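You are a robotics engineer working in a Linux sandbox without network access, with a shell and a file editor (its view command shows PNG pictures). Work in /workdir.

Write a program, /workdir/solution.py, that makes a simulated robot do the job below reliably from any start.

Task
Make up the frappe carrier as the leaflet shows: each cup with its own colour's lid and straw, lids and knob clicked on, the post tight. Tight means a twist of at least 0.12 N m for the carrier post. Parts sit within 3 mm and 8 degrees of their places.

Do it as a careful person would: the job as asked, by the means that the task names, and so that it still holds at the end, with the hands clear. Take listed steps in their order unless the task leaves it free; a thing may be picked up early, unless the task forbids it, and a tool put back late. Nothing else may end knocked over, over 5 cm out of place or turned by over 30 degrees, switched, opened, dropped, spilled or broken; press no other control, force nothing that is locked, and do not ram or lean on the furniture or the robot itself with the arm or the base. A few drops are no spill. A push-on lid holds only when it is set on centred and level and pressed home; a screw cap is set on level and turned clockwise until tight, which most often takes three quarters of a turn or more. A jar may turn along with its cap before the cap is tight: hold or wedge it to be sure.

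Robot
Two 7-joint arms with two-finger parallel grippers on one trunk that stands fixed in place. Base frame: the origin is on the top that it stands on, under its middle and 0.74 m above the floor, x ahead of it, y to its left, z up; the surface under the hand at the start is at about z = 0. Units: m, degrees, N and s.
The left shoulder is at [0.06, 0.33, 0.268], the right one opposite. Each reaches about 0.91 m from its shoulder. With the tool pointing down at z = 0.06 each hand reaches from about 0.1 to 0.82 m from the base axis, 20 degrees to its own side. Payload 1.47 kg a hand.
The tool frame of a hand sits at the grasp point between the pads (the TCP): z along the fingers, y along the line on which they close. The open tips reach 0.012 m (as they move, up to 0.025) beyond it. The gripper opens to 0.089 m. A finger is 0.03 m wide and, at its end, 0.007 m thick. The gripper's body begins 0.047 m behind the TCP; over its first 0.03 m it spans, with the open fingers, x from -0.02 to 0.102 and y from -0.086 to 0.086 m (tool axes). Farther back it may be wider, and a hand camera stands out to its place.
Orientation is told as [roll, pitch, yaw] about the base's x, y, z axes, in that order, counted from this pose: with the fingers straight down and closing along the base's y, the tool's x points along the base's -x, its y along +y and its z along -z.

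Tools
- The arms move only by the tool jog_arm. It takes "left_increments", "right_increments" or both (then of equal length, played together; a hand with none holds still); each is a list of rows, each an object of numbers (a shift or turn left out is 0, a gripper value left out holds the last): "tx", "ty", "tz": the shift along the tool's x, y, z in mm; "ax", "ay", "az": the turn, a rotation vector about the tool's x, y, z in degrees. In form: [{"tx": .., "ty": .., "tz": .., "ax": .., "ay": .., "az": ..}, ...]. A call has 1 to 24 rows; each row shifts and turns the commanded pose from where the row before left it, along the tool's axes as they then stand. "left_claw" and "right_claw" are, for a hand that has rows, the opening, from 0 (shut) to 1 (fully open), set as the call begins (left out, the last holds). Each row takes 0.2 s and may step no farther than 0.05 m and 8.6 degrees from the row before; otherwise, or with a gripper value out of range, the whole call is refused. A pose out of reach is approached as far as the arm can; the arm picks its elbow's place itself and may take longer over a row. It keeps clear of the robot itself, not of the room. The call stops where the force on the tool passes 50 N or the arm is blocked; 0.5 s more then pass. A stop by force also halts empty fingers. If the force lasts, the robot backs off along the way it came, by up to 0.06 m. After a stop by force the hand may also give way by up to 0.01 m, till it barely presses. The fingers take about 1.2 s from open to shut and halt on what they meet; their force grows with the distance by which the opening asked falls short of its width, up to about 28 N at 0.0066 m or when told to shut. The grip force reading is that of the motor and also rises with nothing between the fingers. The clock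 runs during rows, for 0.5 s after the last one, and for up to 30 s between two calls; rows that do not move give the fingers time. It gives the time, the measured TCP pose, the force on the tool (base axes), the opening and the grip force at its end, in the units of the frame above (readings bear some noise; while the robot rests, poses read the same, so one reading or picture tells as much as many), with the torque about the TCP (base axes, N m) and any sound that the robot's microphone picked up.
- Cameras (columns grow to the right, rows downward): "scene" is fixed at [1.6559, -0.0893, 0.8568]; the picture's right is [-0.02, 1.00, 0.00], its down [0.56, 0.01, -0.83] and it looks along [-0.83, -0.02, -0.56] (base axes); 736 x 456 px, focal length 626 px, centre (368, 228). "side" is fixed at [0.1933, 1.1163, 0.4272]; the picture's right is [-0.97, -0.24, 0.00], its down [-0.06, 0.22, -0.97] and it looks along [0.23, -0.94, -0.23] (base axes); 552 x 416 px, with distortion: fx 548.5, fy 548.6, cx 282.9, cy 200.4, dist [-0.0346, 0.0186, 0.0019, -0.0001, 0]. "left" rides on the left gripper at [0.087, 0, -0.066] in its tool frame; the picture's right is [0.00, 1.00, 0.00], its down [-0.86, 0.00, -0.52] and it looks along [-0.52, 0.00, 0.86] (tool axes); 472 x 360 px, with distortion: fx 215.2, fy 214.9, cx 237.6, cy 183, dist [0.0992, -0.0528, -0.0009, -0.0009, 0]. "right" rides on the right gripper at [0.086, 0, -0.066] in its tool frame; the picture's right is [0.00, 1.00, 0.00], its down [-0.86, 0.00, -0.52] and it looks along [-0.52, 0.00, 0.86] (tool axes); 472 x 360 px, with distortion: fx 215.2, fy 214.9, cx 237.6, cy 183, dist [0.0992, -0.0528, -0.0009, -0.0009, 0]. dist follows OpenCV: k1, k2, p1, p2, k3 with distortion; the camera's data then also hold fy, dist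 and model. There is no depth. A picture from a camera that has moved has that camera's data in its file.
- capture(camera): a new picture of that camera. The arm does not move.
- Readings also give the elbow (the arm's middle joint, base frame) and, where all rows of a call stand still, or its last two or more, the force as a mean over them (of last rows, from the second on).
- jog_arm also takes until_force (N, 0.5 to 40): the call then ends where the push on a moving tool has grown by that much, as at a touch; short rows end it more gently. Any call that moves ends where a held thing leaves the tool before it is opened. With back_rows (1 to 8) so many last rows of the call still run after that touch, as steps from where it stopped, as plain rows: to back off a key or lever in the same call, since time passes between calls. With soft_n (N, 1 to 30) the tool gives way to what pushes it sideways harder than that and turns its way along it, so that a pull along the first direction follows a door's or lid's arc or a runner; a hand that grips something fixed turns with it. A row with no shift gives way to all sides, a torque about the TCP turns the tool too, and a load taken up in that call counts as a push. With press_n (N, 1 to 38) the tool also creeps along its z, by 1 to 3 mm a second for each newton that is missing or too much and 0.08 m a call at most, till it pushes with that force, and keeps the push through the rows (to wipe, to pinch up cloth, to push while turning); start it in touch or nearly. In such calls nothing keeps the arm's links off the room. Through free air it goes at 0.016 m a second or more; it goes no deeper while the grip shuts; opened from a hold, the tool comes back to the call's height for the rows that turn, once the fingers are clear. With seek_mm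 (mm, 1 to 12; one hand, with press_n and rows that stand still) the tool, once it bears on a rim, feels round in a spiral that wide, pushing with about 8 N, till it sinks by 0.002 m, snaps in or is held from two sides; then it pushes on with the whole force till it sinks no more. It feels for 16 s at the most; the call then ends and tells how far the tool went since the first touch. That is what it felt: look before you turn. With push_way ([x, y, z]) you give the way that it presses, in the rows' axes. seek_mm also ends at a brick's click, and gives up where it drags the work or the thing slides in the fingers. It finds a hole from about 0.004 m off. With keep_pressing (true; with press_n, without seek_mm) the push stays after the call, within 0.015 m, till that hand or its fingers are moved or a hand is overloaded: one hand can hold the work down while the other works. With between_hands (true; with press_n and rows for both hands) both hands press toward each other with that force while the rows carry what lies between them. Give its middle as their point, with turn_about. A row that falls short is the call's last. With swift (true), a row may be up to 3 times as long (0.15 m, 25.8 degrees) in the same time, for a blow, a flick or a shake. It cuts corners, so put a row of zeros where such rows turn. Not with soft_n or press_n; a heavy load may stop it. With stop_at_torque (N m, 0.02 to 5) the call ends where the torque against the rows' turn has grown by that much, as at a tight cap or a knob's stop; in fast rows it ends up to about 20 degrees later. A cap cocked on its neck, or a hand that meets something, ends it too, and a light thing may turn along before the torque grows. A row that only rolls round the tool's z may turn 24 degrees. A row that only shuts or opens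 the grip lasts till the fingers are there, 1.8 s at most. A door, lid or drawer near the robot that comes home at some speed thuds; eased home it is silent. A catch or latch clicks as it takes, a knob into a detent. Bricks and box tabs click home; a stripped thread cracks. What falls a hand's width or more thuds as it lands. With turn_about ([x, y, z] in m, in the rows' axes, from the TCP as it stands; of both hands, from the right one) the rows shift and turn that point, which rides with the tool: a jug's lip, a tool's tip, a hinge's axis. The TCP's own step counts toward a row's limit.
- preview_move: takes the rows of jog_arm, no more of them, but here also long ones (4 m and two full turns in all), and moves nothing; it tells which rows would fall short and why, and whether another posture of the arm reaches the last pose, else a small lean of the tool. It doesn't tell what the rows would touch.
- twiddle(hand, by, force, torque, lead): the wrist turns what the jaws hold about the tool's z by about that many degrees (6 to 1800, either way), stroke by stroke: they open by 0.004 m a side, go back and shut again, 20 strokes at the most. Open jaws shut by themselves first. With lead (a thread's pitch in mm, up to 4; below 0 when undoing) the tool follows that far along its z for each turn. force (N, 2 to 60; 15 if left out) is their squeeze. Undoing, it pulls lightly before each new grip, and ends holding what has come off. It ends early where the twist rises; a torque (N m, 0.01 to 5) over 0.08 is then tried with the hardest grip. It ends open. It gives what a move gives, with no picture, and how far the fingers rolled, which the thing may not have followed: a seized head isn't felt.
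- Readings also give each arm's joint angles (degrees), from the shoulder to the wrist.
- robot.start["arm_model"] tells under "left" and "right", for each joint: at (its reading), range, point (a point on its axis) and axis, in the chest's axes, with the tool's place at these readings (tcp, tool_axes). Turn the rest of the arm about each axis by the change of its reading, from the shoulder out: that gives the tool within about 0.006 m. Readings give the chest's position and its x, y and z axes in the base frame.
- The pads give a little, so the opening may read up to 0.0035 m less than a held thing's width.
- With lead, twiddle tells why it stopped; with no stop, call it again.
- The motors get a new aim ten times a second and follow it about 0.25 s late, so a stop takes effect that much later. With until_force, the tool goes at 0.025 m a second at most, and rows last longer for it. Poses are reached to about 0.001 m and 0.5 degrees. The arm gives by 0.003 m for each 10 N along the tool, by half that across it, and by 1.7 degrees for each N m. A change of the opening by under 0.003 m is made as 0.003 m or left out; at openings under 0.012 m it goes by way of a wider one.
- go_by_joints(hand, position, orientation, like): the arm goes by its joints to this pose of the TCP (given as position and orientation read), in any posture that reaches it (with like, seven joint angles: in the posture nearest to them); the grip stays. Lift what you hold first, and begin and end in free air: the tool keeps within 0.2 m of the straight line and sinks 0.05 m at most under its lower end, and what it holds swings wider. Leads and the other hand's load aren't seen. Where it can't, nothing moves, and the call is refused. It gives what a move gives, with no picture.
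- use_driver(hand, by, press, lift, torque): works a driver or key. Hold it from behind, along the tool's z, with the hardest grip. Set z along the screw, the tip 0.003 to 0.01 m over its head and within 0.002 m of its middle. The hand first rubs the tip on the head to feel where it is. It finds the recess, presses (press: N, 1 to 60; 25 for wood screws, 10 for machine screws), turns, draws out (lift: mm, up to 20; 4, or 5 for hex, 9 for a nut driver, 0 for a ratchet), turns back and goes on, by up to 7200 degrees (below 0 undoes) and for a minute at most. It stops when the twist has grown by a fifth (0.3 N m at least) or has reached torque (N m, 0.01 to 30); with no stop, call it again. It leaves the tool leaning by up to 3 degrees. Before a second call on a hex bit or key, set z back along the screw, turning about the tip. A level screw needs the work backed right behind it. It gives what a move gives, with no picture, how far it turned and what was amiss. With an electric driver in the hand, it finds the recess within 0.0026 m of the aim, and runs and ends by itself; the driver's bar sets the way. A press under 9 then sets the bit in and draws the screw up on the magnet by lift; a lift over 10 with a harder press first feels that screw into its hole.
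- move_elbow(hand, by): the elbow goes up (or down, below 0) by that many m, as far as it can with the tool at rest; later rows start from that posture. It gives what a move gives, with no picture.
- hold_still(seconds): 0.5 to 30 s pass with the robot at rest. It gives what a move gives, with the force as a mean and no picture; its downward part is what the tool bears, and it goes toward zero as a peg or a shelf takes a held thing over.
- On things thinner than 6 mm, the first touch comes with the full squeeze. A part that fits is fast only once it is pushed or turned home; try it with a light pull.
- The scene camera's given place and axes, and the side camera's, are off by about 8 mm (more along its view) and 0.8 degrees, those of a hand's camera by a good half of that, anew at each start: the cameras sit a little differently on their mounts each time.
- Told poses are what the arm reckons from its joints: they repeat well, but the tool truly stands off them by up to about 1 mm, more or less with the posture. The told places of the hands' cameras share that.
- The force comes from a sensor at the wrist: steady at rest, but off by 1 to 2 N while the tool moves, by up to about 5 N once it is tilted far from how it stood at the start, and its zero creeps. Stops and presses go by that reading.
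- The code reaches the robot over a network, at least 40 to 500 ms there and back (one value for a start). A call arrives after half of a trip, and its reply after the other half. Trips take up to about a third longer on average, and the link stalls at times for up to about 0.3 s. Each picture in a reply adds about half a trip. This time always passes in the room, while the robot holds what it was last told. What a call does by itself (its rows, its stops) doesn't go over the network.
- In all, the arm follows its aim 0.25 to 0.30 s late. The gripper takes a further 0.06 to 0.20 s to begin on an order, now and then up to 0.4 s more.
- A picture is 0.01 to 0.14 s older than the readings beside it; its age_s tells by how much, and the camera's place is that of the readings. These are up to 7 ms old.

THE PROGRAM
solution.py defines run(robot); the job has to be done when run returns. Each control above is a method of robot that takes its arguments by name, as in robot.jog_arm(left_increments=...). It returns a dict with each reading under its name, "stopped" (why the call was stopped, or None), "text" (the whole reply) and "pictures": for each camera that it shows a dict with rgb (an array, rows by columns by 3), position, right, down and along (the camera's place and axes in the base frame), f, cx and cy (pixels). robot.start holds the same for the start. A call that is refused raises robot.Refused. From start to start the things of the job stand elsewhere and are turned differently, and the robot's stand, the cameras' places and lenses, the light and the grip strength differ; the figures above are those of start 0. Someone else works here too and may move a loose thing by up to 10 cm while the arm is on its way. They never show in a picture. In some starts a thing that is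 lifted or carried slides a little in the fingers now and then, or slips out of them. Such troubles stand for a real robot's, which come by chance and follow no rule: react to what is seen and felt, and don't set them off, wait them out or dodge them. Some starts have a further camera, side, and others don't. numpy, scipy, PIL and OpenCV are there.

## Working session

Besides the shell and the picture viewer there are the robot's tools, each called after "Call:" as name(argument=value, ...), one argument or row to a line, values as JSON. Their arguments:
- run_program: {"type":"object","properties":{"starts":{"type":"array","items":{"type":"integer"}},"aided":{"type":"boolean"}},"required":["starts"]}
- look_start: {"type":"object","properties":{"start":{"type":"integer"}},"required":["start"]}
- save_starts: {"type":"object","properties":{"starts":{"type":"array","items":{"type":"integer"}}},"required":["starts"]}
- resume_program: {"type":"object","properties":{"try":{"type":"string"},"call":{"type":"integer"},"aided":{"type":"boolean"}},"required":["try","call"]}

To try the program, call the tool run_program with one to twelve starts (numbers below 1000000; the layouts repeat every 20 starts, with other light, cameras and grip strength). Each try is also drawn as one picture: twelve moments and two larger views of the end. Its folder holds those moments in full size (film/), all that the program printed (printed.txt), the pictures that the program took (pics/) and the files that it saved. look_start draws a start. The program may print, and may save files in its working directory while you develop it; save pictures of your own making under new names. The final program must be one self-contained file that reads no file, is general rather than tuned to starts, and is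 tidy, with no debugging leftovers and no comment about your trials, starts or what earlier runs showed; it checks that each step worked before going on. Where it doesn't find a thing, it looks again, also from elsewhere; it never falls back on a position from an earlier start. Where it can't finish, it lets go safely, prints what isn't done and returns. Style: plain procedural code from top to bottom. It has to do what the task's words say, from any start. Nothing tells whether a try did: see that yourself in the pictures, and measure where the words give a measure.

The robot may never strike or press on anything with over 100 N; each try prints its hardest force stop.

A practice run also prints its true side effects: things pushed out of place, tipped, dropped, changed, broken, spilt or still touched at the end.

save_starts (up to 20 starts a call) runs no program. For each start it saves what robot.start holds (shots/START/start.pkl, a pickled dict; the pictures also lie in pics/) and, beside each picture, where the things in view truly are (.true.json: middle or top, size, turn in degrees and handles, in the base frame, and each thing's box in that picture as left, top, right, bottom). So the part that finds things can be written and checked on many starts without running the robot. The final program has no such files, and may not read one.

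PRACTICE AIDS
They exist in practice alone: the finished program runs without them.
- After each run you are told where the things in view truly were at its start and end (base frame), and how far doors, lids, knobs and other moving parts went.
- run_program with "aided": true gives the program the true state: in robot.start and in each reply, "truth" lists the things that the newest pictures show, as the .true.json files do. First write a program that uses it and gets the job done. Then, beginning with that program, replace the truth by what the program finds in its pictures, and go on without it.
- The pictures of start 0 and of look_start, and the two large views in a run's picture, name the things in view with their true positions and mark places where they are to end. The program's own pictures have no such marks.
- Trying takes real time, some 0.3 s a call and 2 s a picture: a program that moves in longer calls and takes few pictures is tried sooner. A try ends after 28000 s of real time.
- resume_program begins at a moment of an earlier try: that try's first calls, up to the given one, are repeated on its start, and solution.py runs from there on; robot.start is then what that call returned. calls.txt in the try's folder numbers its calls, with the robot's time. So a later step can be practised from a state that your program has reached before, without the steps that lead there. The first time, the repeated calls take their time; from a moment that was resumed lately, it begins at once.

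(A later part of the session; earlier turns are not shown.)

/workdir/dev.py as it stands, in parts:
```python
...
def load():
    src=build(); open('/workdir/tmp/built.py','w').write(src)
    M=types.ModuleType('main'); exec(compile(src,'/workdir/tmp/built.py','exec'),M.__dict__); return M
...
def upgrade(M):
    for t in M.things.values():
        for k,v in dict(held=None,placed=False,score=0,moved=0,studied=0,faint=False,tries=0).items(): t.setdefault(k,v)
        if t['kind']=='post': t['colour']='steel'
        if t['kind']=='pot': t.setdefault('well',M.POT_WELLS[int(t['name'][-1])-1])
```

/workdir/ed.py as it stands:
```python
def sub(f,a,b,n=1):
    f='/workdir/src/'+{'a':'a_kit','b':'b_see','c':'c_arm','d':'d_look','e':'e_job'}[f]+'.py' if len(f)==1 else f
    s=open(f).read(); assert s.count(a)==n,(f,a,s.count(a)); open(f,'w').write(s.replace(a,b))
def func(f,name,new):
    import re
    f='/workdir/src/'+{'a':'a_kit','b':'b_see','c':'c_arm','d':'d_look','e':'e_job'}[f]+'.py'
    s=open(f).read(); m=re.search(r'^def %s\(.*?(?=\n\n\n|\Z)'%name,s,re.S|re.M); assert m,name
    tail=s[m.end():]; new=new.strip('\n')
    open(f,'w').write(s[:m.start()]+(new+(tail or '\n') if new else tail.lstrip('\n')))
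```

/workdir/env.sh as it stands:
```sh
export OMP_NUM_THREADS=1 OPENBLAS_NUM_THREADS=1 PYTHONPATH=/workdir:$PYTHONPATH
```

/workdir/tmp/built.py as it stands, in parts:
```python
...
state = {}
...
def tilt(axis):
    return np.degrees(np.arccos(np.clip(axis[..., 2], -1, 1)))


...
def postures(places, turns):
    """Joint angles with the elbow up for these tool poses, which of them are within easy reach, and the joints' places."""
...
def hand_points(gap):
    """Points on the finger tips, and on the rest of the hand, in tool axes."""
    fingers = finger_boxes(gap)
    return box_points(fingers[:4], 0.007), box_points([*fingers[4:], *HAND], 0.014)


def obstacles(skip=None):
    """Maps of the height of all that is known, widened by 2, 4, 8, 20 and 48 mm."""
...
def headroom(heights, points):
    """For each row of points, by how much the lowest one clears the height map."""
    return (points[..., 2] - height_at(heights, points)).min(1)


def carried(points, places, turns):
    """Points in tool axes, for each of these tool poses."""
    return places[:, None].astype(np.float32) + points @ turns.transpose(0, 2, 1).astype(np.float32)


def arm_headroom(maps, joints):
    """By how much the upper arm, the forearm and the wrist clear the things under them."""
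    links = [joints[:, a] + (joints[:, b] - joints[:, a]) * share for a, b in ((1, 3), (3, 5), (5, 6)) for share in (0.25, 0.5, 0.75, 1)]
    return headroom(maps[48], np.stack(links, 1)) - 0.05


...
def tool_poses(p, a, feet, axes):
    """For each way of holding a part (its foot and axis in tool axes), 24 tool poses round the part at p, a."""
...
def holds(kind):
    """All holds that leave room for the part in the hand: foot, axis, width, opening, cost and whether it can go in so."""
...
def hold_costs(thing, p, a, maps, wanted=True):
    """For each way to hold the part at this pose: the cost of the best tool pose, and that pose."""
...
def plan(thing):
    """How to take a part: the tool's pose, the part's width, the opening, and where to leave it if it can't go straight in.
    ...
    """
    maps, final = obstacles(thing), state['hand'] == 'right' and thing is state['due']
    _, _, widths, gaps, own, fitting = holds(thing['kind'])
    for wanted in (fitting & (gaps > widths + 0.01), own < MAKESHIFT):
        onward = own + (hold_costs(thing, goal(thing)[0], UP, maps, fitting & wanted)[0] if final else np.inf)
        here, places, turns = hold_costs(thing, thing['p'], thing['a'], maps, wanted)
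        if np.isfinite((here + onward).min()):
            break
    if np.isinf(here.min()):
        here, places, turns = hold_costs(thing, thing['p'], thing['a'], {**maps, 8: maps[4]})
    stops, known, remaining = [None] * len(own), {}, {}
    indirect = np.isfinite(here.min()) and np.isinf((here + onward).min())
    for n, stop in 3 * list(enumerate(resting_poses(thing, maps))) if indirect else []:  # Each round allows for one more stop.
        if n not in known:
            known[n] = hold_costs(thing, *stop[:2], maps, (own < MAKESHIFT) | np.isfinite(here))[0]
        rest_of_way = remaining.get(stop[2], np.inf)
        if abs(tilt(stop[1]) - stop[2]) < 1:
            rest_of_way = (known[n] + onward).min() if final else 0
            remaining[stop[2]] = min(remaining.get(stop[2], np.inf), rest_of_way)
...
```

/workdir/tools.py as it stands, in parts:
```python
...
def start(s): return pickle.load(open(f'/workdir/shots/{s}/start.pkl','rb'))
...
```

```bash
cd /workdir && grep -l Traceback runs/01[3-7]*/log.txt; cat src/b_see.py
```

```text
# ---------------------------------------------------------------- pictures

def make_view(hand, picture, tool, gap):
    """An undistorted picture with its field of edge directions and the pose that it was taken from."""
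    lens = np.array([[picture['f'], 0, picture['cx']], [0, picture.get('fy', picture['f']), picture['cy']], [0, 0, 1]])
    rows, columns = picture['rgb'].shape[:2]
    u, v = cv2.initUndistortRectifyMap(lens, np.array(picture.get('dist', np.zeros(5)), float), None, lens,
                                       (columns, rows), cv2.CV_32FC1)
    image = cv2.remap(picture['rgb'].astype(np.float32), u, v, cv2.INTER_CUBIC, borderMode=cv2.BORDER_REPLICATE)
    image = cv2.GaussianBlur(image, (0, 0), 0.7)
    du, dv = cv2.Sobel(image, -1, 1, 0) / 8, cv2.Sobel(image, -1, 0, 1) / 8
    uu, vv, uv = (du * du).sum(2), (dv * dv).sum(2), (du * dv).sum(2)
    edges = cv2.GaussianBlur(np.stack([uu - vv, 2 * uv], 2) / (uu + vv + 40)[..., None], (0, 0), 0.7)
    return dict(hand=hand, image=image, edges=edges, tool=tool, gap=gap, load=[], lens=lens,
                valid=(u > 2) & (v > 2) & (u < columns - 3) & (v < rows - 3), eye=np.array(picture['position'], float),
                axes=np.stack([picture['right'], picture['down'], picture['along']], 1))


def camera(view):
    """The camera's place and axes, corrected for how it sits on its mount."""
    mount = state['mount'][view['hand']]
    return view['eye'] + view['axes'] @ mount[:3], view['axes'] @ turned(mount[3:])


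def project(view, points, tangents=None):
    """Pixels of points; with tangents, also the unit normals of the curves there."""
    eye, axes = (part.astype(np.float32) for part in camera(view))
    local = (np.asarray(points, np.float32) - eye) @ axes
    flat = local[..., :2] / np.maximum(local[..., 2:], 0.005)
    pixels = flat * np.diag(view['lens'])[:2].astype(np.float32) + view['lens'][:2, 2].astype(np.float32)
    if tangents is None:
        return pixels
    along = tangents @ axes
    along = along[..., :2] - flat * along[..., 2:]
    return pixels, unit(np.stack([along[..., 1], -along[..., 0]], -1))


def sample(image, pixels, outside=0):
    return cv2.remap(image, np.ascontiguousarray(pixels, np.float32), None, cv2.INTER_LINEAR, borderValue=outside)


def cover(view, thing):
    """For each pixel, the height below which this thing is hidden by the others or by the fingers."""
    pieces = [piece for other in parts() if other is not thing and not other['held'] for piece in slices(other)]
    pieces += [slab_corners(name) for name in ('carrier', 'rack') if things[name]['p'] is not None and name != thing['kind']]
    pieces.sort(key=lambda piece: piece[:, 2].mean())
    heights = np.full(view['valid'].shape, -0.1, np.float32)
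    for piece in pieces:
        fill(heights, project(view, piece), piece[:, 2].mean() - 0.002)
    for piece in view['load'] if not thing['held'] else []:
        fill(heights, project(view, piece), 9)
    for other in parts():  # A part can't be told from what looks like it, whichever is in front.
        same_colour = thing['kind'] == 'straw' and thing['held'] and other['colour'] == thing['colour']
        both_pale = thing['kind'] in ('pot', 'post') and other['kind'] in ('pot', 'post', 'tin') and not thing['held']
        if other is not thing and not other['held'] and (same_colour or both_pale):
            fill(heights, project(view, slices(other).reshape(-1, 3)), 9)
    for low, high in finger_boxes(view['gap']) if view['tool'] else []:
        corners = np.stack(np.meshgrid(*zip(low, high)), -1).reshape(-1, 3)
        if thing['held']:  # The pads' faces lie behind it.
            corners[:, 1] += np.sign(corners[:, 1]) * (0.002 + 0.15 * view['gap'] * (corners[:, 0] < 0))
        fill(heights, project(view, view['tool'][0] + corners @ view['tool'][1].T), 9)
    heights[~view['valid']] = 9
    return cv2.dilate(heights, np.ones((5, 5), np.uint8))


# ---------------------------------------------------------------- models of what the camera sees

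@functools.lru_cache(None)
def solid_model(kind, count):
    """About count points on the rings and sides of a part, then a few on its faces for their paint.

    Columns: radius, height, angle, side (for points of a silhouette line), weight, and the normals of two faces.
    """
    shape, rows, paints = SHAPES[kind], [], []
    steps = np.diff(shape, axis=0)
    normals = unit(np.column_stack([steps[:, 1], -steps[:, 0]]))
    lengths = np.minimum(steps[:, 1], 14 * shape[:, 0].max())
    spacing = (2 * np.pi * shape[:, 0].sum() + 2 * lengths.sum()) / count
    for k in range(1, len(shape) - 1):
        n = max(2, round(2 * np.pi * shape[k, 0] / spacing))
        rows += [[*shape[k], (i + 0.5) * 2 * np.pi / n, 0, PROFILES[kind][k][2], *normals[k - 1], *normals[k]] for i in range(n)]
    for k in np.flatnonzero(steps[:, 1] > 0.003):
        n = max(1, round(lengths[k] / spacing))
        rows += [[*(shape[k] + steps[k] * (i + 0.5) / n), 0, side, 1, *normals[k], *normals[k]] for i in range(n) for side in (1, -1)]
    for k, row in enumerate(PROFILES[kind]):
        spots = [(0.35, 0.3), (0.5, -0.3), (0.65, 0), (0.8, 0)] if k < len(steps) and steps[k, 1] else [(0.45, 0.8), (0.45, 2.9), (0.45, 5)]
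        for share, angle in (spots if row[3] else []):
            rows.append([*(shape[k] + steps[k] * share), angle, 0, 1, *normals[k], *normals[k]])
            paints.append(row[3])
    return np.array(rows, np.float32), np.array(paints)


@functools.lru_cache(None)
def flat_model(kind, count):
    """Points and tangents on the edges of a flat thing in its own frame, then points for its paints."""
    if kind == 'leaflet':
        lines = [[(-0.2, s), (0.2, s)] for s in (0.0, 0.095, 0.182, 0.267, 0.297)]
        lines += [[(u, 0.095 if abs(u) == 0.1 else 0), (u, 0.267)] for u in (-0.21, -0.1, 0, 0.1, 0.21)]
        lines = [on_leaflet(*np.transpose(line)) for line in lines]
        spots = [(on_leaflet(u, 0.045), 'grey') for u in (-0.18, -0.025, 0.02, 0.18)]
        spots += [(on_leaflet(u, s), 'grey') for u, s in ((-0.18, 0.15), (-0.08, 0.24), (0.02, 0.22), (0.08, 0.22), (0.17, 0.28))]
        spots += [(on_leaflet(u, s), 'ink') for u, s in ((-0.15, 0.215), (-0.05, 0.12), (-0.108, 0.04), (0.07, 0.045), (0.13, 0.045))]
        spots += [((u, -0.015, 0), 'wood') for u in (-0.18, -0.06, 0.06, 0.18)]
    else:
        x, y, z = SLABS[kind]
        lines = [[(x - 0.015, y, z), (0.015 - x, y, z)], [(-x, y - 0.015, z), (-x, 0.015 - y, z)]]
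        lines = [np.array(line) * [sign, sign, 1] for line in lines for sign in (1, -1)]
        spots = [((sign * u, sign * v, z), paint) for sign in (1, -1) for beyond, paint in ((-0.012, 'grey'), (0.012, 'wood'))
                 for share in (-0.75, -0.4, 0, 0.4, 0.75) for u, v in ((x + beyond, share * y), (share * x, y + beyond))]
    wells = WELLS if kind == 'carrier' else []
    if kind == 'carrier':
        spots = [((u, v, z), 'wood') for u in (-0.083, 0, 0.083) for v in (-0.07, 0.07)]
        spots += [((u + d, v, WELL_FLOOR + 0.002), colour) for colour, (u, v) in CUP_WELLS.items() for d in (-0.006, 0.006)]
    spacing = (sum(np.linalg.norm(b - a) for a, b in lines) + sum(2 * np.pi * radius for _, radius in wells)) / count
    rows = []
    for a, b in lines:
        n = max(1, round(np.linalg.norm(b - a) / spacing))
        rows += [[*(a + (b - a) * (i + 0.5) / n), *unit(b - a)] for i in range(n)]
    for (u, v), radius in wells:
        n = max(2, round(2 * np.pi * radius / spacing))
        rows += [[*([u, v, z] + radius * spoke), *np.cross(spoke, UP)] for spoke in level(np.arange(n) * 2 * np.pi / n)]
    rows += [[*spot, 1, 0, 0] for spot, _ in spots]
    return np.array(rows, np.float32), np.array([paint for _, paint in spots])


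def outline(kind, p, a, eye, count):
    """Model points, tangents and weights (0 where unseen) for many poses, and the paints of the last points."""
    p, a = p.astype(np.float32), a.astype(np.float32)
    if kind not in SHAPES:
        rows, paints = flat_model(kind, count)
        axes = np.stack([a, np.cross(UP, a), np.broadcast_to(UP, a.shape)], 1).astype(np.float32)
        return p[:, None] + rows[:, :3] @ axes, rows[:, 3:] @ axes, np.ones((len(p), len(rows)), np.float32), paints
    rows, paints = solid_model(kind, count)
    r, z, angle, side, plain, r1, z1, r2, z2 = rows.T
    sight = eye.astype(np.float32) - p
    high = np.sum(sight * a, 1, keepdims=True)
    toward = sight - high * a
    far = np.linalg.norm(toward, axis=1, keepdims=True) + 1e-6
    axes = np.stack([toward / far, np.cross(a, toward / far), a], 1)
    graze = (r - z1 * (high - z) / np.maximum(r1, 1e-6)) / far
    cos = np.where(side != 0, np.clip(graze, -1, 1), np.cos(angle))
    sin = np.where(side != 0, side * np.sqrt(1 - cos * cos), np.sin(angle))
    facing, next_facing = (nr * (far * cos - r) + nz * (high - z) for nr, nz in ((r1, z1), (r2, z2)))
    first, second = facing > 0, next_facing > 0
    weight = np.where(side != 0, np.abs(graze) < 1, np.where(first & second, plain, first | second))
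    weight[:, -len(paints):] *= np.clip(2.5 * facing[:, -len(paints):] / np.hypot(far, high) - 0.25, 0, 1)
    for radius, height in SHAPES[kind][1:-1].astype(np.float32):
        share = (height - z) / (high - z + 1e-7)
        beside = (r * cos * (1 - share) + share * far) ** 2 + (r * sin * (1 - share)) ** 2
        weight = weight * ~((share > 1e-4) & (share < 1) & (beside < (radius - 2e-4) ** 2))
    points = np.stack([r * cos, r * sin, z + 0 * cos], 2)
    tangents = np.where(side[:, None] != 0, np.stack([-z1 * cos, -z1 * sin, r1 + 0 * cos], 2), np.stack([-sin, cos, 0 * cos], 2))
    return p[:, None] + points @ axes, tangents @ axes, weight.astype(np.float32), paints


def has_paint(view, pixels, name, shade=1):
    """From 0 to 1, how well the colours at these pixels agree with a paint; shade is how much darker they may be."""
    if name == 'steel':  # It mirrors the mat or the table.
        return np.maximum(has_paint(view, pixels, 'grey', shade), has_paint(view, pixels, 'wood', shade / 2))
    colours = (sample(view['image'], pixels) + 8) / (state['white'][view['hand']] + 8)
    values = cv2.cvtColor(colours.astype(np.float32), cv2.COLOR_RGB2HSV)
    values[..., 0] = (values[..., 0] + 60) % 360 - 60
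    low, high = np.transpose(PAINTS[name])
    return np.clip(1 + np.minimum(values - low * (1, 1, shade), high - values) / (5, 0.08, 0.15 * shade), 0, 1).prod(-1)


def rate(thing, p, a, views, covers, count):
    """How well poses of a thing agree with the pictures (up to 1), and how many pictures' worth of it is in sight."""
    edge, sight, paint = np.zeros(len(p)), np.zeros(len(p)), {}
    for view, hidden in zip(views, covers):
        pixels, margin = (project(view, p + a * size(thing)[1] / 2), 100) if thing['kind'] in SHAPES else (project(view, p), 2000)
        near = np.flatnonzero(np.all((pixels > -margin) & (pixels < np.add(hidden.shape[::-1], margin)), 1))
        for chunk in np.array_split(near, len(near) * count // 100000 + 1) if len(near) else []:
            points, tangents, weight, paints = outline(thing['kind'], p[chunk], a[chunk], camera(view)[0], count)
            pixels, normals = project(view, points, tangents)
            shown = weight * (sample(hidden, pixels, 9) < points[..., 2])
            n = points.shape[1] - len(paints)
            field, u, v = sample(view['edges'], pixels[:, :n]), normals[:, :n, 0], normals[:, :n, 1]
            share = shown[:, :n] / (weight[:, :n].sum(1, keepdims=True) + 1e-6)
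            edge[chunk] += np.sum(share * (field[..., 0] * (u * u - v * v) + field[..., 1] * 2 * u * v), 1)
            sight[chunk] += share.sum(1)
            shade = 0.45 if np.linalg.norm(p[chunk] - view['eye'], axis=1).mean() < 0.21 else 1
            for name in set(paints):
                columns = n + np.flatnonzero(paints == name)
                colour = thing['colour'] if name == 'own' else name
                unsure = colour not in COLOURS and (thing['held'] or thing['placed'])  # It mirrors what is round it.
                agrees = 1 if unsure else has_paint(view, pixels[:, columns], colour, shade)
                if name == 'white':  # A label is that bright only while it faces up.
                    agrees = np.maximum(agrees, a[chunk, 2:] < 0.7)
                totals = paint.setdefault(name, np.zeros((2, len(p))))
                totals[:, chunk] += np.sum(shown[:, columns] * agrees, 1), shown[:, columns].sum(1)
    doubt = sum(np.log(0.05 + 0.95 * good / (every + 1e-6)) * every / (every + 0.5) for good, every in paint.values())
    judged = sum(every / (every + 0.5) for _, every in paint.values())
    return np.exp((doubt - 0.02) / (judged + 0.03)) * (0.25 + 0.75 * edge / (sight + 0.02)), sight


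def match(thing, views):
    """How well the thing's present pose agrees with the pictures, and how much of it they show."""
    score, sight = rate(thing, thing['p'][None], thing['a'][None], views, [cover(view, thing) for view in views], 100)
    return score[0], sight[0]


def coloured_spots(thing, views, covers, spots, floor, heights):
    """The spots over which the part's colour shows at one of these heights above the floor."""
    rows = np.resize(spots, (len(spots) // 1000 + 1, 1000, 2))
    points = np.concatenate([np.dstack([rows, height_at(floor, rows) + height]) for height in heights])
    good, every = 0, 0
    for view, hidden in zip(views, covers):
        pixels = project(view, points)
        shown = sample(hidden, pixels, 9) < points[..., 2]
        good, every = good + shown * has_paint(view, pixels, thing['colour']), every + shown
    share = (good / (every + 0.5)).reshape(len(heights), -1).max(0)[:len(spots)]
    return spots[share >= 0.4 * share.max()]


def search(thing, views, spots, tipped=False, axes=None):
    """The best pose of a resting thing, evolved from first guesses with its middle over these spots."""
    covers, solid, floors = [cover(view, thing) for view in views], thing['kind'] in SHAPES, (relief(thing, 3), relief(thing))

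    def any_axes(n):
        if not solid:
            return level(random.uniform(0, 2 * np.pi, n))
        lean = np.radians(random.choice([0, 20, 20, 40, 55, 70, 85, 85, 85, 90, 90, 105, 140, 180], n) * tipped)[:, None]
        return np.cos(lean) * UP + np.sin(lean) * level(random.uniform(0, 2 * np.pi, n))

    if solid:
        spots = coloured_spots(thing, views, covers, spots, floors[1], (0.005, 0.022, 0.047, 0.07) if tipped else (size(thing)[1] * 0.6,))
        spots = np.tile(spots, (np.clip(8000 // len(spots), 1, 200) if tipped else 1, 1))
    free = [1, 1, 0] if not solid else [tipped] * 3
    xy, axes = spots, any_axes(len(spots)) if axes is None else np.broadcast_to(axes, (len(spots), 3))
    stages = [(150, 1.0), (60, 0.8), (30, 0.6), (12, 0.4), (6, 0.25), (3, 0.15), (1, 0)] if any(free) else [(30, 0.6), (6, 0.3), (1, 0)]
    for stage, (keep, spread) in enumerate(stages):
        low, p = (np.concatenate([rest(thing, xy[i:i + 5000], axes[i:i + 5000], floor) for i in range(0, len(xy), 5000)]) for floor in floors)
        propped = p[:, 2] > low[:, 2] + 0.001
        p[:, 2] = np.where(random.random(len(p)) < 0.5, low[:, 2], p[:, 2]) if not stage else np.clip(z, low[:, 2], p[:, 2])
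        scores, sight = rate(thing, p, axes, views, covers, (70 if stage else 30) * (1 if solid else 2))
        if tipped and stage:
            scores *= np.where(would_tip(thing, xy, axes, floors[1]), np.where(propped, 0.95, 0.8), 1)
        if thing['kind'] in ('post', 'straw'):  # It can't stand on its head.
            scores *= axes[:, 2] > -0.8
        order = np.argsort(-scores * sight / (sight + 0.3))[:5000]
        if keep == 1:
            return scores[order[0]] * min(1, sight[order[0]] / 0.4), p[order[0]], axes[order[0]]
        niches = np.round(np.column_stack([xy[order] / 0.01, axes[order] * 2]) / spread)
        best = order[np.sort(np.unique(niches, axis=0, return_index=True)[1])[:keep]]
        brood = max(12, 400 // keep)
        noise = random.normal(size=(len(best) * brood, 6)) * spread * random.uniform(0.2, 1.5, (len(best) * brood, 1))
        noise[::brood] = 0
        xy = np.repeat(xy[best], brood, 0) + noise[:, :2] * (0.005 if solid else 0.012)
        z = np.repeat(p[best, 2], brood) + noise[:, 2] * 0.008
        axes = unit(np.repeat(axes[best], brood, 0) + noise[:, 3:] * free * (0.2 if solid else 0.08))
        if tipped and spread > 0.5:
            axes[1::3] = any_axes(len(axes[1::3]))


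def edge_offsets(thing, view, hidden, reach):
    """How far the picture's edges lie from the outline (pixels), their weights, and how a shift of each point changes that."""
    eye, axes = camera(view)
    points, tangents, weight, paints = outline(thing['kind'], thing['p'][None], thing['a'][None], eye, 200 if thing['kind'] in SHAPES else 400)
    points, tangents, weight = (values[0, :-len(paints)] for values in (points, tangents, weight))
    pixels, normals = project(view, points, tangents)
    steps = np.arange(-reach - 1, reach + 1.01, 0.5)
    strip = sample(view['image'], pixels[:, None] + steps[:, None] * normals[:, None])
    change, steps = strip[:, 2:] - strip[:, :-2], steps[2:-2]
    # The carrier's top is brighter and redder than its wells, its sides and the mat.
    strength = np.maximum(0, change @ [0.9, 0.3, -0.2]) if thing['kind'] == 'carrier' else np.linalg.norm(change, axis=2)
    before, here, after = strength[:, :-2], strength[:, 1:-1], strength[:, 2:]
    peaks = here * (here >= before) * (here >= after)
    best = np.arange(len(points)), np.argmax(np.sqrt(peaks) * np.exp(-0.8 * (steps / reach) ** 2), 1)
    offsets = steps[best[1]] + 0.25 * (before - after)[best] / np.minimum((before - 2 * here + after)[best], -1e-6)
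    weight = weight * (sample(hidden, pixels[None], 9)[0] < points[:, 2]) * np.clip((peaks[best] - 3) / 9, 0, 1)
    local = (points - eye) @ axes
    depth = np.maximum(local[:, 2:], 0.005)
    slope = np.column_stack([normals, -np.sum(normals * local[:, :2] / depth, 1)]) * view['lens'][0, 0] / depth
    return points, offsets * (weight > 0), weight, slope @ axes.T


def fit(thing, views, play, reaches=(3, 2, 1.5, 1.5), axes=np.eye(3), pivot=None, mount=False):
    """Pulls the thing's outline onto the edges in the pictures; with mount, the camera's seat is fitted too.

    play is how far the thing may be off: along the axes, then round them (radians) about the pivot.
    A part may also look a little thicker or thinner than it is.
    """
    pivot = thing['p'] if pivot is None else pivot
    stiffness = 1 / np.r_[play, 3e-4 if thing['kind'] in SHAPES else 1e-6, [0.008] * 3 + [0.01] * 3 if mount else []] ** 2
    moved = np.r_[np.zeros(7), state['mount'][views[0]['hand']] if mount else []]
    for reach in reaches:
        rows, offsets, weights = [], [], []
        for view in views:
            points, offset, weight, slope = edge_offsets(thing, view, cover(view, thing), reach)
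            eye, seat = camera(view)
            outward = unit(np.cross(np.cross(thing['a'], points - thing['p']), thing['a']))
            columns = [slope @ axes, np.cross(points - pivot, slope) @ axes, np.sum(slope * outward, 1, keepdims=True)]
            rows.append(np.hstack(columns + ([-slope @ seat, -np.cross(points - eye, slope) @ seat] if mount else [])))
            offsets.append(offset)
            weights.append(weight)
        rows, offsets, weights = np.vstack(rows), np.concatenate(offsets), np.concatenate(weights)
        step, moved[6] = np.zeros(len(moved)), 0
        for width in (reach, reach / 2, reach / 3, reach / 3):
            weighted = rows.T * 0.5 * weights / (1 + ((offsets - rows @ step) / width) ** 2)
            step = np.linalg.solve(weighted @ rows + np.diag(stiffness), weighted @ offsets - stiffness * moved)
        moved += step
        turn = turned(axes @ step[3:6])
        thing['p'], thing['a'] = pivot + axes @ step[:3] + turn @ (thing['p'] - pivot), turn @ thing['a']
        pivot = pivot + axes @ step[:3]
        if mount:
            state['mount'][views[0]['hand']] = moved[7:].copy()


def spots_round(centre, radius, step):
    grid = np.mgrid[-radius:radius:step, -radius:radius:step].reshape(2, -1).T
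    return centre[:2] + grid[np.linalg.norm(grid, axis=1) <= radius]


def list_things():
    things.clear()
    names = [(kind, kind, 'grey') for kind in ('carrier', 'mat', 'leaflet', 'rack')]
    names += [(f'{colour} {kind}', kind, colour) for kind in ('cup', 'lid', 'straw') for colour in COLOURS]
    names += [('sugar tin', 'tin', 'pink'), ('coffee tin', 'tin', 'brown'), ('knob', 'knob', 'brown'), ('post', 'post', 'steel')]
    names += [(f'milk pot {n}', 'pot', 'grey') for n in range(1, 5)]
    for name, kind, colour in names:
        things[name] = dict(name=name, kind=kind, colour=colour, p=None, a=UP, held=None, placed=False,
                            score=0, moved=0, studied=0, faint=False, tries=0)


def balance(views):
    """Takes the bare mat in these pictures of one camera as its neutral colour."""
    mat = things['mat']
    points = mat['p'] + random.uniform([-1, -1, 1], [1, 1, 1], (1, 800, 3)) * SLABS['mat'] @ frame(mat).T
    colours = [sample(view['image'], project(view, points))[sample(cover(view, mat), project(view, points), 9) < 0] for view in views]
    state['white'][views[0]['hand']] = np.median(np.concatenate(colours), 0)


def find(thing, views, spots, sure=0.75):
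    """The score and the best pose of a part over these spots; standing is tried first, and preferred."""
    best = search(thing, views, spots)
    for where in (spots_round(best[1], 0.016, 0.004), spots[::2]):
        if best[0] < sure:
            other = search(thing, views, where, True)
            best = other if other[0] > best[0] + 0.03 and tilt(other[2]) > 6 else best
    return best
```

```bash
cd /workdir && . ./env.sh && ./L 017_start75 31 70 | cut -c1-175; ./L 017_start72 86 100 | cut -c1-175
```

```text
 31 81.5 = look_at v11 
 31 81.5 = survey None cpu 84.7
 31 81.5 mount {'left': [0.0,0.0,0.0,0.0,0.0,0.0],'right': [0.3,7.4,6.8,-1.2,4.6,-11.6],'scene': [-11.3,-3.7,5.3,4.3,7.3,8.7]} {'left': array([133.,122.,110.]),'right': array(
 31 81.5 carrier 0.00 ([0.5052,-0.1023,-0.0],[-0.7084,0.7058,0.0])
 31 81.5 mat 0.53 ([0.5154,-0.0915,-0.0],[-0.7076,0.7066,0.0])
 31 81.5 leaflet 0.47 ([0.4877,-0.4291,-0.0],[-0.757,0.6535,0.0])
 31 81.5 rack 0.00 ([0.2576,0.1021,0.0],[-0.7078,0.7064,-0.0])
 31 81.5 red cup 0.85 p [ 0.7005 -0.1728 0.0082] tilt 0.0 ERR [-0.5 0.2 0.2] tt 0
 31 81.5 yellow cup 0.88 p [ 0.6968 -0.2936 0.0081] tilt 0.0 ERR [-0.2 0.4 0.1] tt 0
 31 81.5 green cup 0.82 p [ 0.6046 -0.3786 0.0079] tilt 0.0 ERR [-0.4 -0.6 -0.1] tt 0
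 31 81.5 blue cup 0.77 p [ 0.5049 -0.3077 0.0239] tilt 88.9 ERR [-0.1 -0.3 -0.2] tt 88
 31 81.5 red lid 0.72 p [ 0.6587 -0.0291 0.0081] tilt 0.0
 31 81.5 yellow lid 0.77 p [ 0.7706 -0.2258 0.008 ] tilt 0.0
 31 81.5 green lid 0.71 p [ 0.8423 -0.3085 0.0075] tilt 0.0
 31 81.5 blue lid 0.76 p [ 0.7669 -0.4144 0.0073] tilt 0.0
 31 81.5 red straw 0.67 p [0.2703 0.0893 0.01 ] tilt 0.0 ERR [-0.7 -0.7 -0. ] tt 0
 31 81.5 yellow straw 0.57 p [0.2958 0.0638 0.0102] tilt 0.0 ERR [-0.2 -0.2 0.2] tt 0
 31 81.5 green straw 0.64 p [0.245 0.1149 0.0098] tilt 0.0 ERR [-0. -0.1 -0.2] tt 0
 31 81.5 blue straw 0.66 p [0.2192 0.1402 0.0097] tilt 0.0 ERR [-0.8 -0.8 -0.3] tt 0
 31 81.5 sugar tin 0.69 p [0.3226 0.0291 0.0085] tilt 0.0 ERR [-0.4 0.1 0.5] tt 0
 31 81.5 coffee tin 0.78 p [0.3425 0.1237 0.0083] tilt 0.0 ERR [-0.5 -0.3 0.3] tt 0
 31 81.5 knob 0.68 p [0.3933 0.0896 0.0084] tilt 0.0 ERR [-0.7 -0.4 -0.1] tt 0
 31 81.5 post 0.73 p [ 0.3001 -0.0395 0.0081] tilt 0.0 ERR [-0.9 -0.5 0.1] tt 0
 31 81.5 milk pot 1 0.77 p [0.2081 0.0855 0.0081] tilt 0.0 ERR [-0.9 -0.5 0.1] tt 0
 31 81.5 milk pot 2 0.72 p [0.4527 0.125 0.0089] tilt 0.0 ERR [-0.3 0. 0.9] tt 0
 31 81.5 milk pot 3 0.71 p [0.5041 0.157 0.0056] tilt 20.3 ERR [-0.2 0.3 0.7] tt 23
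 31 81.5 milk pot 4 0.66 p [0.3552 0.3078 0.0053] tilt 19.4 ERR [-0.4 0.9 0.5] tt 22
 31 81.5 bring post
 31 81.5 take post
 31 81.5 = plan ([0.3001,-0.0395,0.1451],..,0.0200,0.0340) post p [ 0.3001 -0.0395 0.0081] tilt 0.0 ERR [-0.9 -0.5 0.1] tt 0 cpu 2.0
 32 81.5 > j 14 {'claw': 0.38} [0.2562,-0.0036,0.2074] [6.7,-0.9,-54.7] gap 0.0338 F [0.1,-0.1,0.0] 
 33 115.0 > j 14 {'claw': 0.38} [0.3006,-0.0387,0.2059] [0.2,-0.1,-127.5] gap 0.0338 F [0.4,-0.2,0.2] 
 34 118.4 > move_elbow {'by': 0.01} [0.3005,-0.0389,0.2058] [0.2,-0.1,-127.5] gap 0.0338 F [0.2,-0.3,0.2] 
 35 119.4 = locate True post p [ 0.3007 -0.0393 0.0081] tilt 0.0 ERR [-0.3 -0.3 0.1] tt 0 m 0.74/1.0 v12 
 35 119.4 grip post [0.3007,-0.0393,0.1451]
 36 119.4 > j 1 [0.3004,-0.0398,0.2] [0.0,0.3,-127.5] gap 0.0338 F [0.2,0.5,0.2] 
 37 121.7 > j 9 {'uf': 5} [0.3009,-0.039,0.1575] [0.1,-0.1,-127.8] gap 0.0338 F [0.1,-0.2,0.1] 
 38 124.1 > j 5 {'uf': 5} [0.3014,-0.0395,0.1453] [0.1,0.0,-127.8] gap 0.0338 F [1.0,-0.6,-0.1] 
 39 125.7 > j 1 {'claw': 0.0} [0.3011,-0.0397,0.1455] [0.0,-0.1,-127.8] gap 0.0194 F [-0.1,0.2,0.1] 
 40 127.1 = measure_grip 0.6396 post p [ 0.3009 -0.0392 0.0086] tilt 0.7 held [ 0.5 -0.5 136.9] 0.4 ERR [ 0.3 -1.1 0.6] tt 1 m 0.64/0.9 v13 
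 40 127.1 = grip None post p [ 0.3009 -0.0392 0.0086] tilt 0.7 held [ 0.5 -0.5 136.9] 0.4 ERR [ 0.3 -1.1 0.6] tt 1 
 41 127.1 > j 6 [0.3007,-0.0395,0.1853] [0.1,-0.1,-127.8] gap 0.0194 F [0.0,0.0,-0.6] 
 41 129.9 = take None post p [ 0.3007 -0.0392 0.0484] tilt 0.6 held [ 0.5 -0.5 136.9] 0.4 ERR [ 0. -0.9 40.4] tt 1 cpu 4.8
 41 129.9 put_in post
 41 129.9 line_up post
 42 129.9 > j 1 [0.3009,-0.0397,0.2016] [0.1,0.0,-127.8] gap 0.0194 F [0.3,-0.2,-0.8] 
 43 132.4 > j 12 [0.5047,-0.1009,0.2137] [0.6,-0.3,-134.8] gap 0.0194 F [0.3,0.0,-0.4] 
 44 135.4 > j 5 {'uf': 5} [0.5049,-0.1012,0.1887] [0.6,-0.3,-134.9] gap 0.0194 F [0.3,0.0,-0.3] 
 45 137.0 = measure_grip 0.6822 post p [ 0.5051 -0.1028 0.0514] tilt 0.1 held [ -0.3 -0.2 137.3] 0.3 ERR [ 0.1 -1.6 0.4] tt 0 m 0.68/0.9 v14 
 45 137.0 = measure_carrier None m 0.90/1.0 v14 c [ 0.5052 -0.1028] 135.16 
 45 137.0 = line_up True post p [ 0.5051 -0.1028 0.0514] tilt 0.1 held [ -0.3 -0.2 137.3] 0.3 ERR [ 0.1 -1.6 0.4] tt 0 cpu 3.4
 45 137.0 lower post
 45 137.0 feel_for_seat post
 46 137.0 > j 1 {'uf': 4} [0.505,-0.101,0.1843] [0.6,-0.3,-134.9] gap 0.0194 F [0.3,-0.2,-0.8] 
 47 139.5 > j 3 {'uf': 4} [0.5047,-0.1022,0.1791] [0.6,-0.2,-134.9] gap 0.0194 F [0.3,0.2,-0.5] 
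 48 140.7 > j 10 {'uf': 3} [0.5056,-0.1022,0.1718] [0.1,-0.5,-135.4] gap 0.0194 F [0.0,-0.2,0.4] STOP row 8 : touch
 48 143.0 = feel_for_seat [0.5052,-0.1028,0.0275] post p [ 0.5046 -0.1033 0.0345] tilt 0.5 held [ -0.3 -0.2 137.3] 0.3 ERR [ 0.3 -2.4 -16.5] tt 0 
 49 143.0 > j 10 {'uf': 3} [0.5056,-0.1021,0.1718] [0.1,-0.6,-135.4] gap 0.0194 F [0.0,-0.8,0.4] STOP row 3 : touch
 49 144.1 = lower False post p [ 0.5044 -0.1033 0.0345] tilt 0.5 held [ -0.3 -0.2 137.3] 0.3 ERR [ 0.2 -2.4 -16.5] tt 0 
 49 144.1 PRINT The post did not go in; trying again.
 50 144.1 > j 3 [0.5055,-0.1014,0.193] [0.2,-0.6,-135.4] gap 0.0194 F [0.1,0.1,-0.7] 
 50 145.3 line_up post
 51 145.3 > j 1 {'uf': 5} [0.5048,-0.1011,0.1898] [0.6,-0.3,-134.9] gap 0.0194 F [0.3,-0.1,-0.5] 
 52 146.2 = measure_grip 0.6716 post p [ 0.506 -0.1028 0.0497] tilt 0.7 held [ 0.4 0.6 140.1] 0.7 ERR [-0.9 -1.7 -0.3] tt 1 m 0.67/1.0 v15 
 52 146.2 = measure_carrier None m 0.90/1.0 v15 c [ 0.5052 -0.1019] 134.82 
 52 146.2 = line_up True post p [ 0.506 -0.1028 0.0497] tilt 0.7 held [ 0.4 0.6 140.1] 0.7 ERR [-0.9 -1.7 -0.3] tt 1 
 52 146.2 lower post
 52 146.2 feel_for_seat post
 53 146.2 > j 1 {'uf': 4} [0.5053,-0.1001,0.1866] [0.2,-0.6,-134.8] gap 0.0194 F [0.1,-0.4,-0.9] 
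 54 148.7 > j 3 {'uf': 4} [0.5062,-0.101,0.1813] [0.2,-0.6,-134.9] gap 0.0194 F [0.4,0.1,-0.6] 
 55 149.9 > j 9 {'uf': 3} [0.5051,-0.101,0.1719] [0.1,-0.6,-134.9] gap 0.0194 F [0.8,-0.3,-2.0] STOP row 9 : touch
 55 152.4 = feel_for_seat [0.5052,-0.1019,0.0275] post p [ 0.505 -0.1023 0.0318] tilt 0.1 held [ 0.4 0.6 140.1] 0.7 ERR [ -1.2 -1.5 -18.2] tt 1 
 56 152.4 > j 7 {'uf': 3} [0.5052,-0.1009,0.1719] [0.1,-0.7,-134.9] gap 0.0194 F [-0.3,-0.7,-0.2] STOP row 2 : touch
 56 153.3 = lower True post p [ 0.5049 -0.1024 0.0318] tilt 0.0 held [ 0.4 0.6 140.1] 0.7 ERR [ -1.2 -1.5 -18.2] tt 1 
 56 153.3 tighten post
 57 153.3 > twiddle {'by': 1000,'lead': 1.25,'torque': 0.17} [0.5054,-0.1007,0.1678] [0.9,0.2,124.8] gap 0.0295 F [0.2,-0.4,0.2] 
 58 214.8 > twiddle {'by': 120,'lead': 1.25,'torque': 0.17} [0.5049,-0.1006,0.1672] [0.3,0.1,108.4] gap 0.0295 F [0.4,-0.2,0.2] STOP the twist at the wrist rose to the torque 
 58 235.8 = tighten True post p [ 0.5049 -0.1024 0.0318] tilt 0.0 ERR [ -1.2 -1.5 -18.2] tt 1 
 59 235.8 > j 1 {'claw': 0.38} [0.5049,-0.1006,0.1672] [0.3,0.1,108.4] gap 0.0335 F [0.4,-0.1,0.2] 
 60 236.8 > j 6 [0.505,-0.1004,0.2271] [0.2,0.1,108.3] gap 0.0335 F [0.6,0.2,0.4] 
 61 238.6 = measure_carrier None m 0.90/0.7 v16 c [ 0.504 -0.1007] 134.61 
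 61 238.6 = measure_seat 0.7440 post p [ 0.504 -0.1007 0.0275] tilt 0.0 ERR [-1. 0.3 -0.5] tt 0 m 0.74/1.0 v16 
 61 238.6 = put_in True post p [ 0.504 -0.1007 0.0275] tilt 0.0 ERR [-1. 0.3 -0.5] tt 0 cpu 6.9
 61 238.6 give_up
 61 238.6 = give_up None 
 61 238.6 = bring None post p [ 0.504 -0.1007 0.0275] tilt 0.0 ERR [-1. 0.3 -0.5] tt 0 cpu 11.7
 61 238.6 CHECKPOINT 61 post
 61 238.6 bring knob
 61 238.6 take knob
 61 238.6 = plan ([0.3957,0.0895,0.0454],..,0.0360,0.0500) knob p [0.3933 0.0896 0.0084] tilt 0.0 ERR [-0.7 -0.4 -0.1] tt 0 
 62 238.6 > j 17 {'claw': 0.56} [0.3953,0.0898,0.1059] [0.0,-10.2,178.6] gap 0.0497 F [0.6,-0.3,0.6] 
 63 245.3 = locate True knob p [0.3934 0.0891 0.0084] tilt 0.0 ERR [-0.6 -0.9 -0.1] tt 0 m 0.69/1.0 v17 
 63 245.3 grip knob [0.3959,0.0891,0.0454]
 64 245.3 > j 1 [0.3966,0.0887,0.1] [0.0,-10.2,178.6] gap 0.0497 F [0.3,-0.3,0.4] 
 65 247.2 > j 9 {'uf': 5} [0.3955,0.0891,0.057] [0.1,-9.7,179.1] gap 0.0497 F [0.3,-0.1,-0.1] 
 66 249.6 > j 4 {'uf': 5} [0.3963,0.0893,0.0457] [0.0,-10.2,178.6] gap 0.0497 F [0.6,-0.5,0.4] 
 67 251.0 > j 1 {'claw': 0.0} [0.3964,0.0893,0.0454] [0.0,-10.2,178.6] gap 0.0 F [0.3,-0.3,0.2] 
 67 252.6 = grip the fingers did not close on the knob knob p [0.3934 0.0891 0.0084] tilt 0.0 ERR [-0.6 -0.9 -0.1] tt 0 
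 68 252.6 > j 1 {'claw': 0.56} [0.3964,0.0893,0.0454] [0.0,-10.2,178.6] gap 0.0504 F [0.3,0.1,0.3] 
 69 254.2 > j 6 [0.3956,0.0894,0.1055] [0.0,-10.2,178.6] gap 0.0504 F [0.4,-0.1,0.1] 
 69 255.9 PRINT knob: the fingers did not close on the knob
 69 255.9 recover
 70 255.9 > hold_still {'seconds': 1} [0.3956,0.0894,0.1055] [0.0,-10.2,178.6] gap 0.0504 F [0.4,0.0,0.1] 
 86 287.1 > j 6 {'claw': 0.56} [0.5074,-0.1028,0.2966] [-0.2,0.1,165.0] gap 0.05 F [-0.2,-0.1,-0.2] 
 86 288.9 = press_knob True knob p [ 0.5071 -0.1032 0.1799] tilt 0.3 ERR [ 0. -1.2 -44.6] tt 0 
 87 288.9 = measure_carrier None m 0.88/0.8 v19 c [ 0.5072 -0.1026] 131.87 
 87 288.9 = measure_seat 0.6966 knob p [ 0.507 -0.1028 0.1775] tilt 0.0 ERR [ 0. -0.8 -1. ] tt 0 m 0.70/1.0 v19 
 87 288.9 = put_in True knob p [ 0.507 -0.1028 0.1775] tilt 0.0 ERR [ 0. -0.8 -1. ] tt 0 cpu 5.0
 87 288.9 give_up
 87 288.9 = give_up None 
 87 288.9 = bring None knob p [ 0.507 -0.1028 0.1775] tilt 0.0 ERR [ 0. -0.8 -1. ] tt 0 cpu 7.6
 87 288.9 CHECKPOINT 87 knob
 87 288.9 bring milk pot 1
 87 288.9 take milk pot 1
 87 288.9 = plan ([0.5278,0.0843,0.0499],..,0.0350,0.0490) milk pot 1 p [0.5304 0.0849 0.0083] tilt 0.0 ERR [-0.6 -1.1 0.3] tt 0 
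 88 288.9 > j 14 {'claw': 0.55} [0.5272,0.0841,0.1094] [0.4,9.9,-168.5] gap 0.05 F [-0.5,-0.1,0.0] 
 89 296.2 = locate True milk pot 1 p [0.5317 0.0846 0.0083] tilt 0.0 ERR [ 0.7 -1.4 0.3] tt 0 m 0.85/1.0 v20 
 89 296.2 grip milk pot 1 [0.5291,0.0841,0.0499]
 90 296.2 > j 1 [0.5299,0.084,0.1047] [-0.1,10.1,-168.6] gap 0.05 F [0.1,0.1,0.4] 
 91 298.1 > j 9 {'uf': 5} [0.5286,0.0834,0.0615] [-0.1,10.1,-168.5] gap 0.05 F [0.0,-0.1,0.4] 
 92 300.6 > j 4 {'uf': 5} [0.529,0.0841,0.0495] [-0.1,10.1,-168.5] gap 0.05 F [-0.1,0.1,0.2] 
 93 301.9 > j 1 {'claw': 0.0} [0.5289,0.0841,0.0499] [-0.1,10.1,-168.5] gap 0.0 F [0.2,0.1,0.1] 
 93 303.6 = grip the fingers did not close on the milk pot 1 milk pot 1 p [0.5317 0.0846 0.0083] tilt 0.0 ERR [ 0.7 -1.4 0.3] tt 0 
 94 303.6 > j 1 {'claw': 0.55} [0.5289,0.0841,0.0499] [-0.1,10.1,-168.5] gap 0.0492 F [0.2,0.1,0.2] 
 95 305.1 > j 6 [0.5284,0.0844,0.1099] [-0.1,10.1,-168.6] gap 0.0492 F [0.1,0.2,0.0] 
 95 307.0 PRINT milk pot 1: the fingers did not close on the milk pot 1
 95 307.0 recover
 96 307.0 > hold_still {'seconds': 1} [0.5284,0.0844,0.1097] [-0.1,10.1,-168.5] gap 0.0492 F [0.0,0.2,0.0] 
 97 308.5 > j 1 {'claw': 0.69} [0.5284,0.0844,0.1096] [-0.1,10.1,-168.5] gap 0.0612 F [0.2,0.0,0.2] 
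 98 309.7 > j 6 [0.5288,0.0839,0.1798] [-0.1,10.1,-168.6] gap 0.0612 F [-0.2,-0.2,0.3] 
 98 311.5 = recover None 
 98 311.5 take milk pot 1
 98 311.5 study milk pot 1
 98 311.5 look_at [0.5317,0.0846,0.0223] 0.2000
 99 311.5 > j 8 {'claw': 1.0} [0.5429,0.0968,0.1277] [0.0,-0.2,-134.9] gap 0.0888 F [0.0,0.4,0.0] 
 100 314.0 = look_at v21 
 100 314.0 look_at [0.5317,0.0846,0.0223] 0.2000
```

```bash
cd /workdir && . ./env.sh && python3 - <<'EOF'
from ed import *
sub('e',"""    if np.isinf(here.min()):
        here, places, turns = hold_costs(thing, thing['p'], thing['a'], {**maps, 8: maps[4]})
""","""    if np.isinf(here.min()):  # The hand and the arm have to make do with less room.
        here, places, turns = hold_costs(thing, thing['p'], thing['a'], {**maps, 8: maps[4], 48: maps[48] - 0.02})
""")
EOF
cat tmp/nw.py; grep -n "no way" runs/015_start43/log.txt | head -3; grep "plan None" runs/015_start43/log.txt | head -4 | cut -c1-200; ls runs/015_start43/state_* | tr '\n' ' '
```

```text
# list of plan-None cases (first of each part) -> tmp/nw.pkl
from fake import *
import re
out=[]
for d in sorted(glob.glob(f'runs/{sys.argv[1]}_*')):
    seen={}
    for l in open(d+'/log.txt'):
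        m=re.match(r'\s*(\d+).*= plan None (.*?) p \[',l)
        if m: seen.setdefault(m[2],[]).append(int(m[1]))
    fails=set(re.findall(r'PRINT (.*?): there is no way',open(d+'/log.txt').read()))
    for name,ns in seen.items():
        if name in fails: out.append((d[5:],name,ns[-1]))
pickle.dump(out,open('tmp/nw.pkl','wb')); M=load(); ims=[]
for run,name,n in out:
    S=[s for s in snaps(run) if s['name']==name and s['what']=='study' and s['n']<=n][-1]
    th,st=pickle.load(open(f'runs/{run}/state_{n}.pkl','rb')); M.things.clear(); M.things.update(th); M.state.update(st); t=M.things[name]
    v=M.make_view(S['hand'],pic_of(run,S['k']),S['tool'],S['gap']); o=draw(M,v,[t],2); c=(M.project(v,M.middle(t)[None])[0]*2).astype(int)
    o=cv2.copyMakeBorder(o,300,300,300,300,0); c=np.clip(c,0,[944,720]); o=cv2.resize(o[c[1]+50:c[1]+550,c[0]+50:c[0]+550],(360,360),interpolation=cv2.INTER_AREA)
    cv2.putText(o,f'{run[9:]} {name} {n}',(3,16),0,0.55,(0,255,255),2); ims.append(o); print(run,name,n,t['p'],M.tilt(t['a']).round())
while len(ims)%4: ims.append(ims[0]*0)
cv2.imwrite('tmp/o.png',np.vstack([np.hstack(ims[i:i+4]) for i in range(0,len(ims),4)]))
1713: 868 2406.6  PRINT blue straw: there is no way to take the blue straw
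1758: 888 2465.7  PRINT blue straw: there is no way to take the blue straw
 850 2349.0   = plan None blue straw p [0.077  0.031  0.0036] tilt 90.4 ERR [ 0.5  0.1 -0.9] true tilt 90  cpu 2.8
 850 2349.0   = plan None blue straw p [0.077  0.031  0.0036] tilt 90.4 ERR [ 0.5  0.1 -0.9] true tilt 90  
 871 2415.8   = plan None blue straw p [0.077  0.0308 0.0036] tilt 90.3 ERR [ 0.5 -0.1 -0.9] true tilt 90  cpu 2.1
 871 2415.8   = plan None blue straw p [0.077  0.0308 0.0036] tilt 90.3 ERR [ 0.5 -0.1 -0.9] true tilt 90  
runs/015_start43/state_194.pkl runs/015_start43/state_238.pkl runs/015_start43/state_257.pkl runs/015_start43/state_275.pkl runs/015_start43/state_293.pkl runs/015_start43/state_31.pkl runs/015_start43/state_312.pkl runs/015_start43/state_330.pkl runs/015_start43/state_348.pkl runs/015_start43/state_367.pkl runs/015_start43/state_394.pkl runs/015_start43/state_417.pkl runs/015_start43/state_467.pkl runs/015_start43/state_539.pkl runs/015_start43/state_54.pkl runs/015_start43/state_588.pkl runs/015_start43/state_610.pkl runs/015_start43/state_666.pkl runs/015_start43/state_743.pkl runs/015_start43/state_820.pkl runs/015_start43/state_850.pkl runs/015_start43/state_871.pkl runs/015_start43/state_90.pkl 
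```

```bash
cd /workdir && . ./env.sh && cat > tmp/mast.py <<'EOF'
import sys,glob
from dev import *
M=load()
class R: pass
r=R(); r.start=pickle.load(open(sorted(glob.glob('/workdir/shots/*/start.pkl'))[0],'rb'))
things,keep=pickle.load(open('/workdir/runs/015_start43/state_871.pkl','rb'))
M.things.update(things); M.state.update(keep); M.state.update(robot=r,reply=r.start,views=[],barred=[]); upgrade(M)
t=M.things['blue straw']; print(t['p'],t['a'])
for hand in('right','left'):
    M.state['hand']=hand; maps=M.obstacles(t)
    feet,axes,w,gaps,own,fit=M.holds('straw')
    places,turns=M.tool_poses(t['p'],t['a'],feet,axes)
    ok=np.flatnonzero((turns[:,2,2]<0.04)&(np.abs(turns[:,2,1])<0.75)); c=np.zeros(5,int); rows=[]
    joints,easy,pts=M.postures(places[ok],turns[ok]); room=M.arm_headroom(maps,pts)
    for j,i in enumerate(ok):
        tips,body=M.hand_points(round(float(gaps[i//24]),3))
        ht=M.headroom(maps[2],M.carried(tips,places[i:i+1],turns[i:i+1]))[0]; hb=M.headroom(maps[4],M.carried(body,places[i:i+1],turns[i:i+1]))[0]
        c+=[1,ht>=-0.001,ht>=-0.001 and hb>=0.005,ht>=-0.001 and hb>=0.005 and easy[j],ht>=-0.001 and hb>=0.005 and easy[j] and room[j]>-0.02]
        if ht>=-0.001 and hb>=0.005: rows.append((round(float(M.tilt(-turns[i][:,2]))),places[i].round(3).tolist(),joints[j].round().astype(int).tolist(),easy[j],round(room[j],3)))
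    print(hand,c); [print(x) for x in sorted(rows)[::max(1,len(rows)//12)]]
    print(M.plan(t) is not None)
EOF
python3 tmp/mast.py
```

```text
[0.077  0.0308 0.0036] [-0.0467 -0.9989 -0.0056]
right [8862   16    2    0    0]
(0, [0.07, -0.115, 0.025], [87, -23, 0, 176, 0, 23, 180], np.False_, np.float64(0.149))
(0, [0.07, -0.115, 0.025], [87, -23, 0, 176, 0, 23, 180], np.False_, np.float64(0.149))
False
left [8862   16    0    0    0]
False
```

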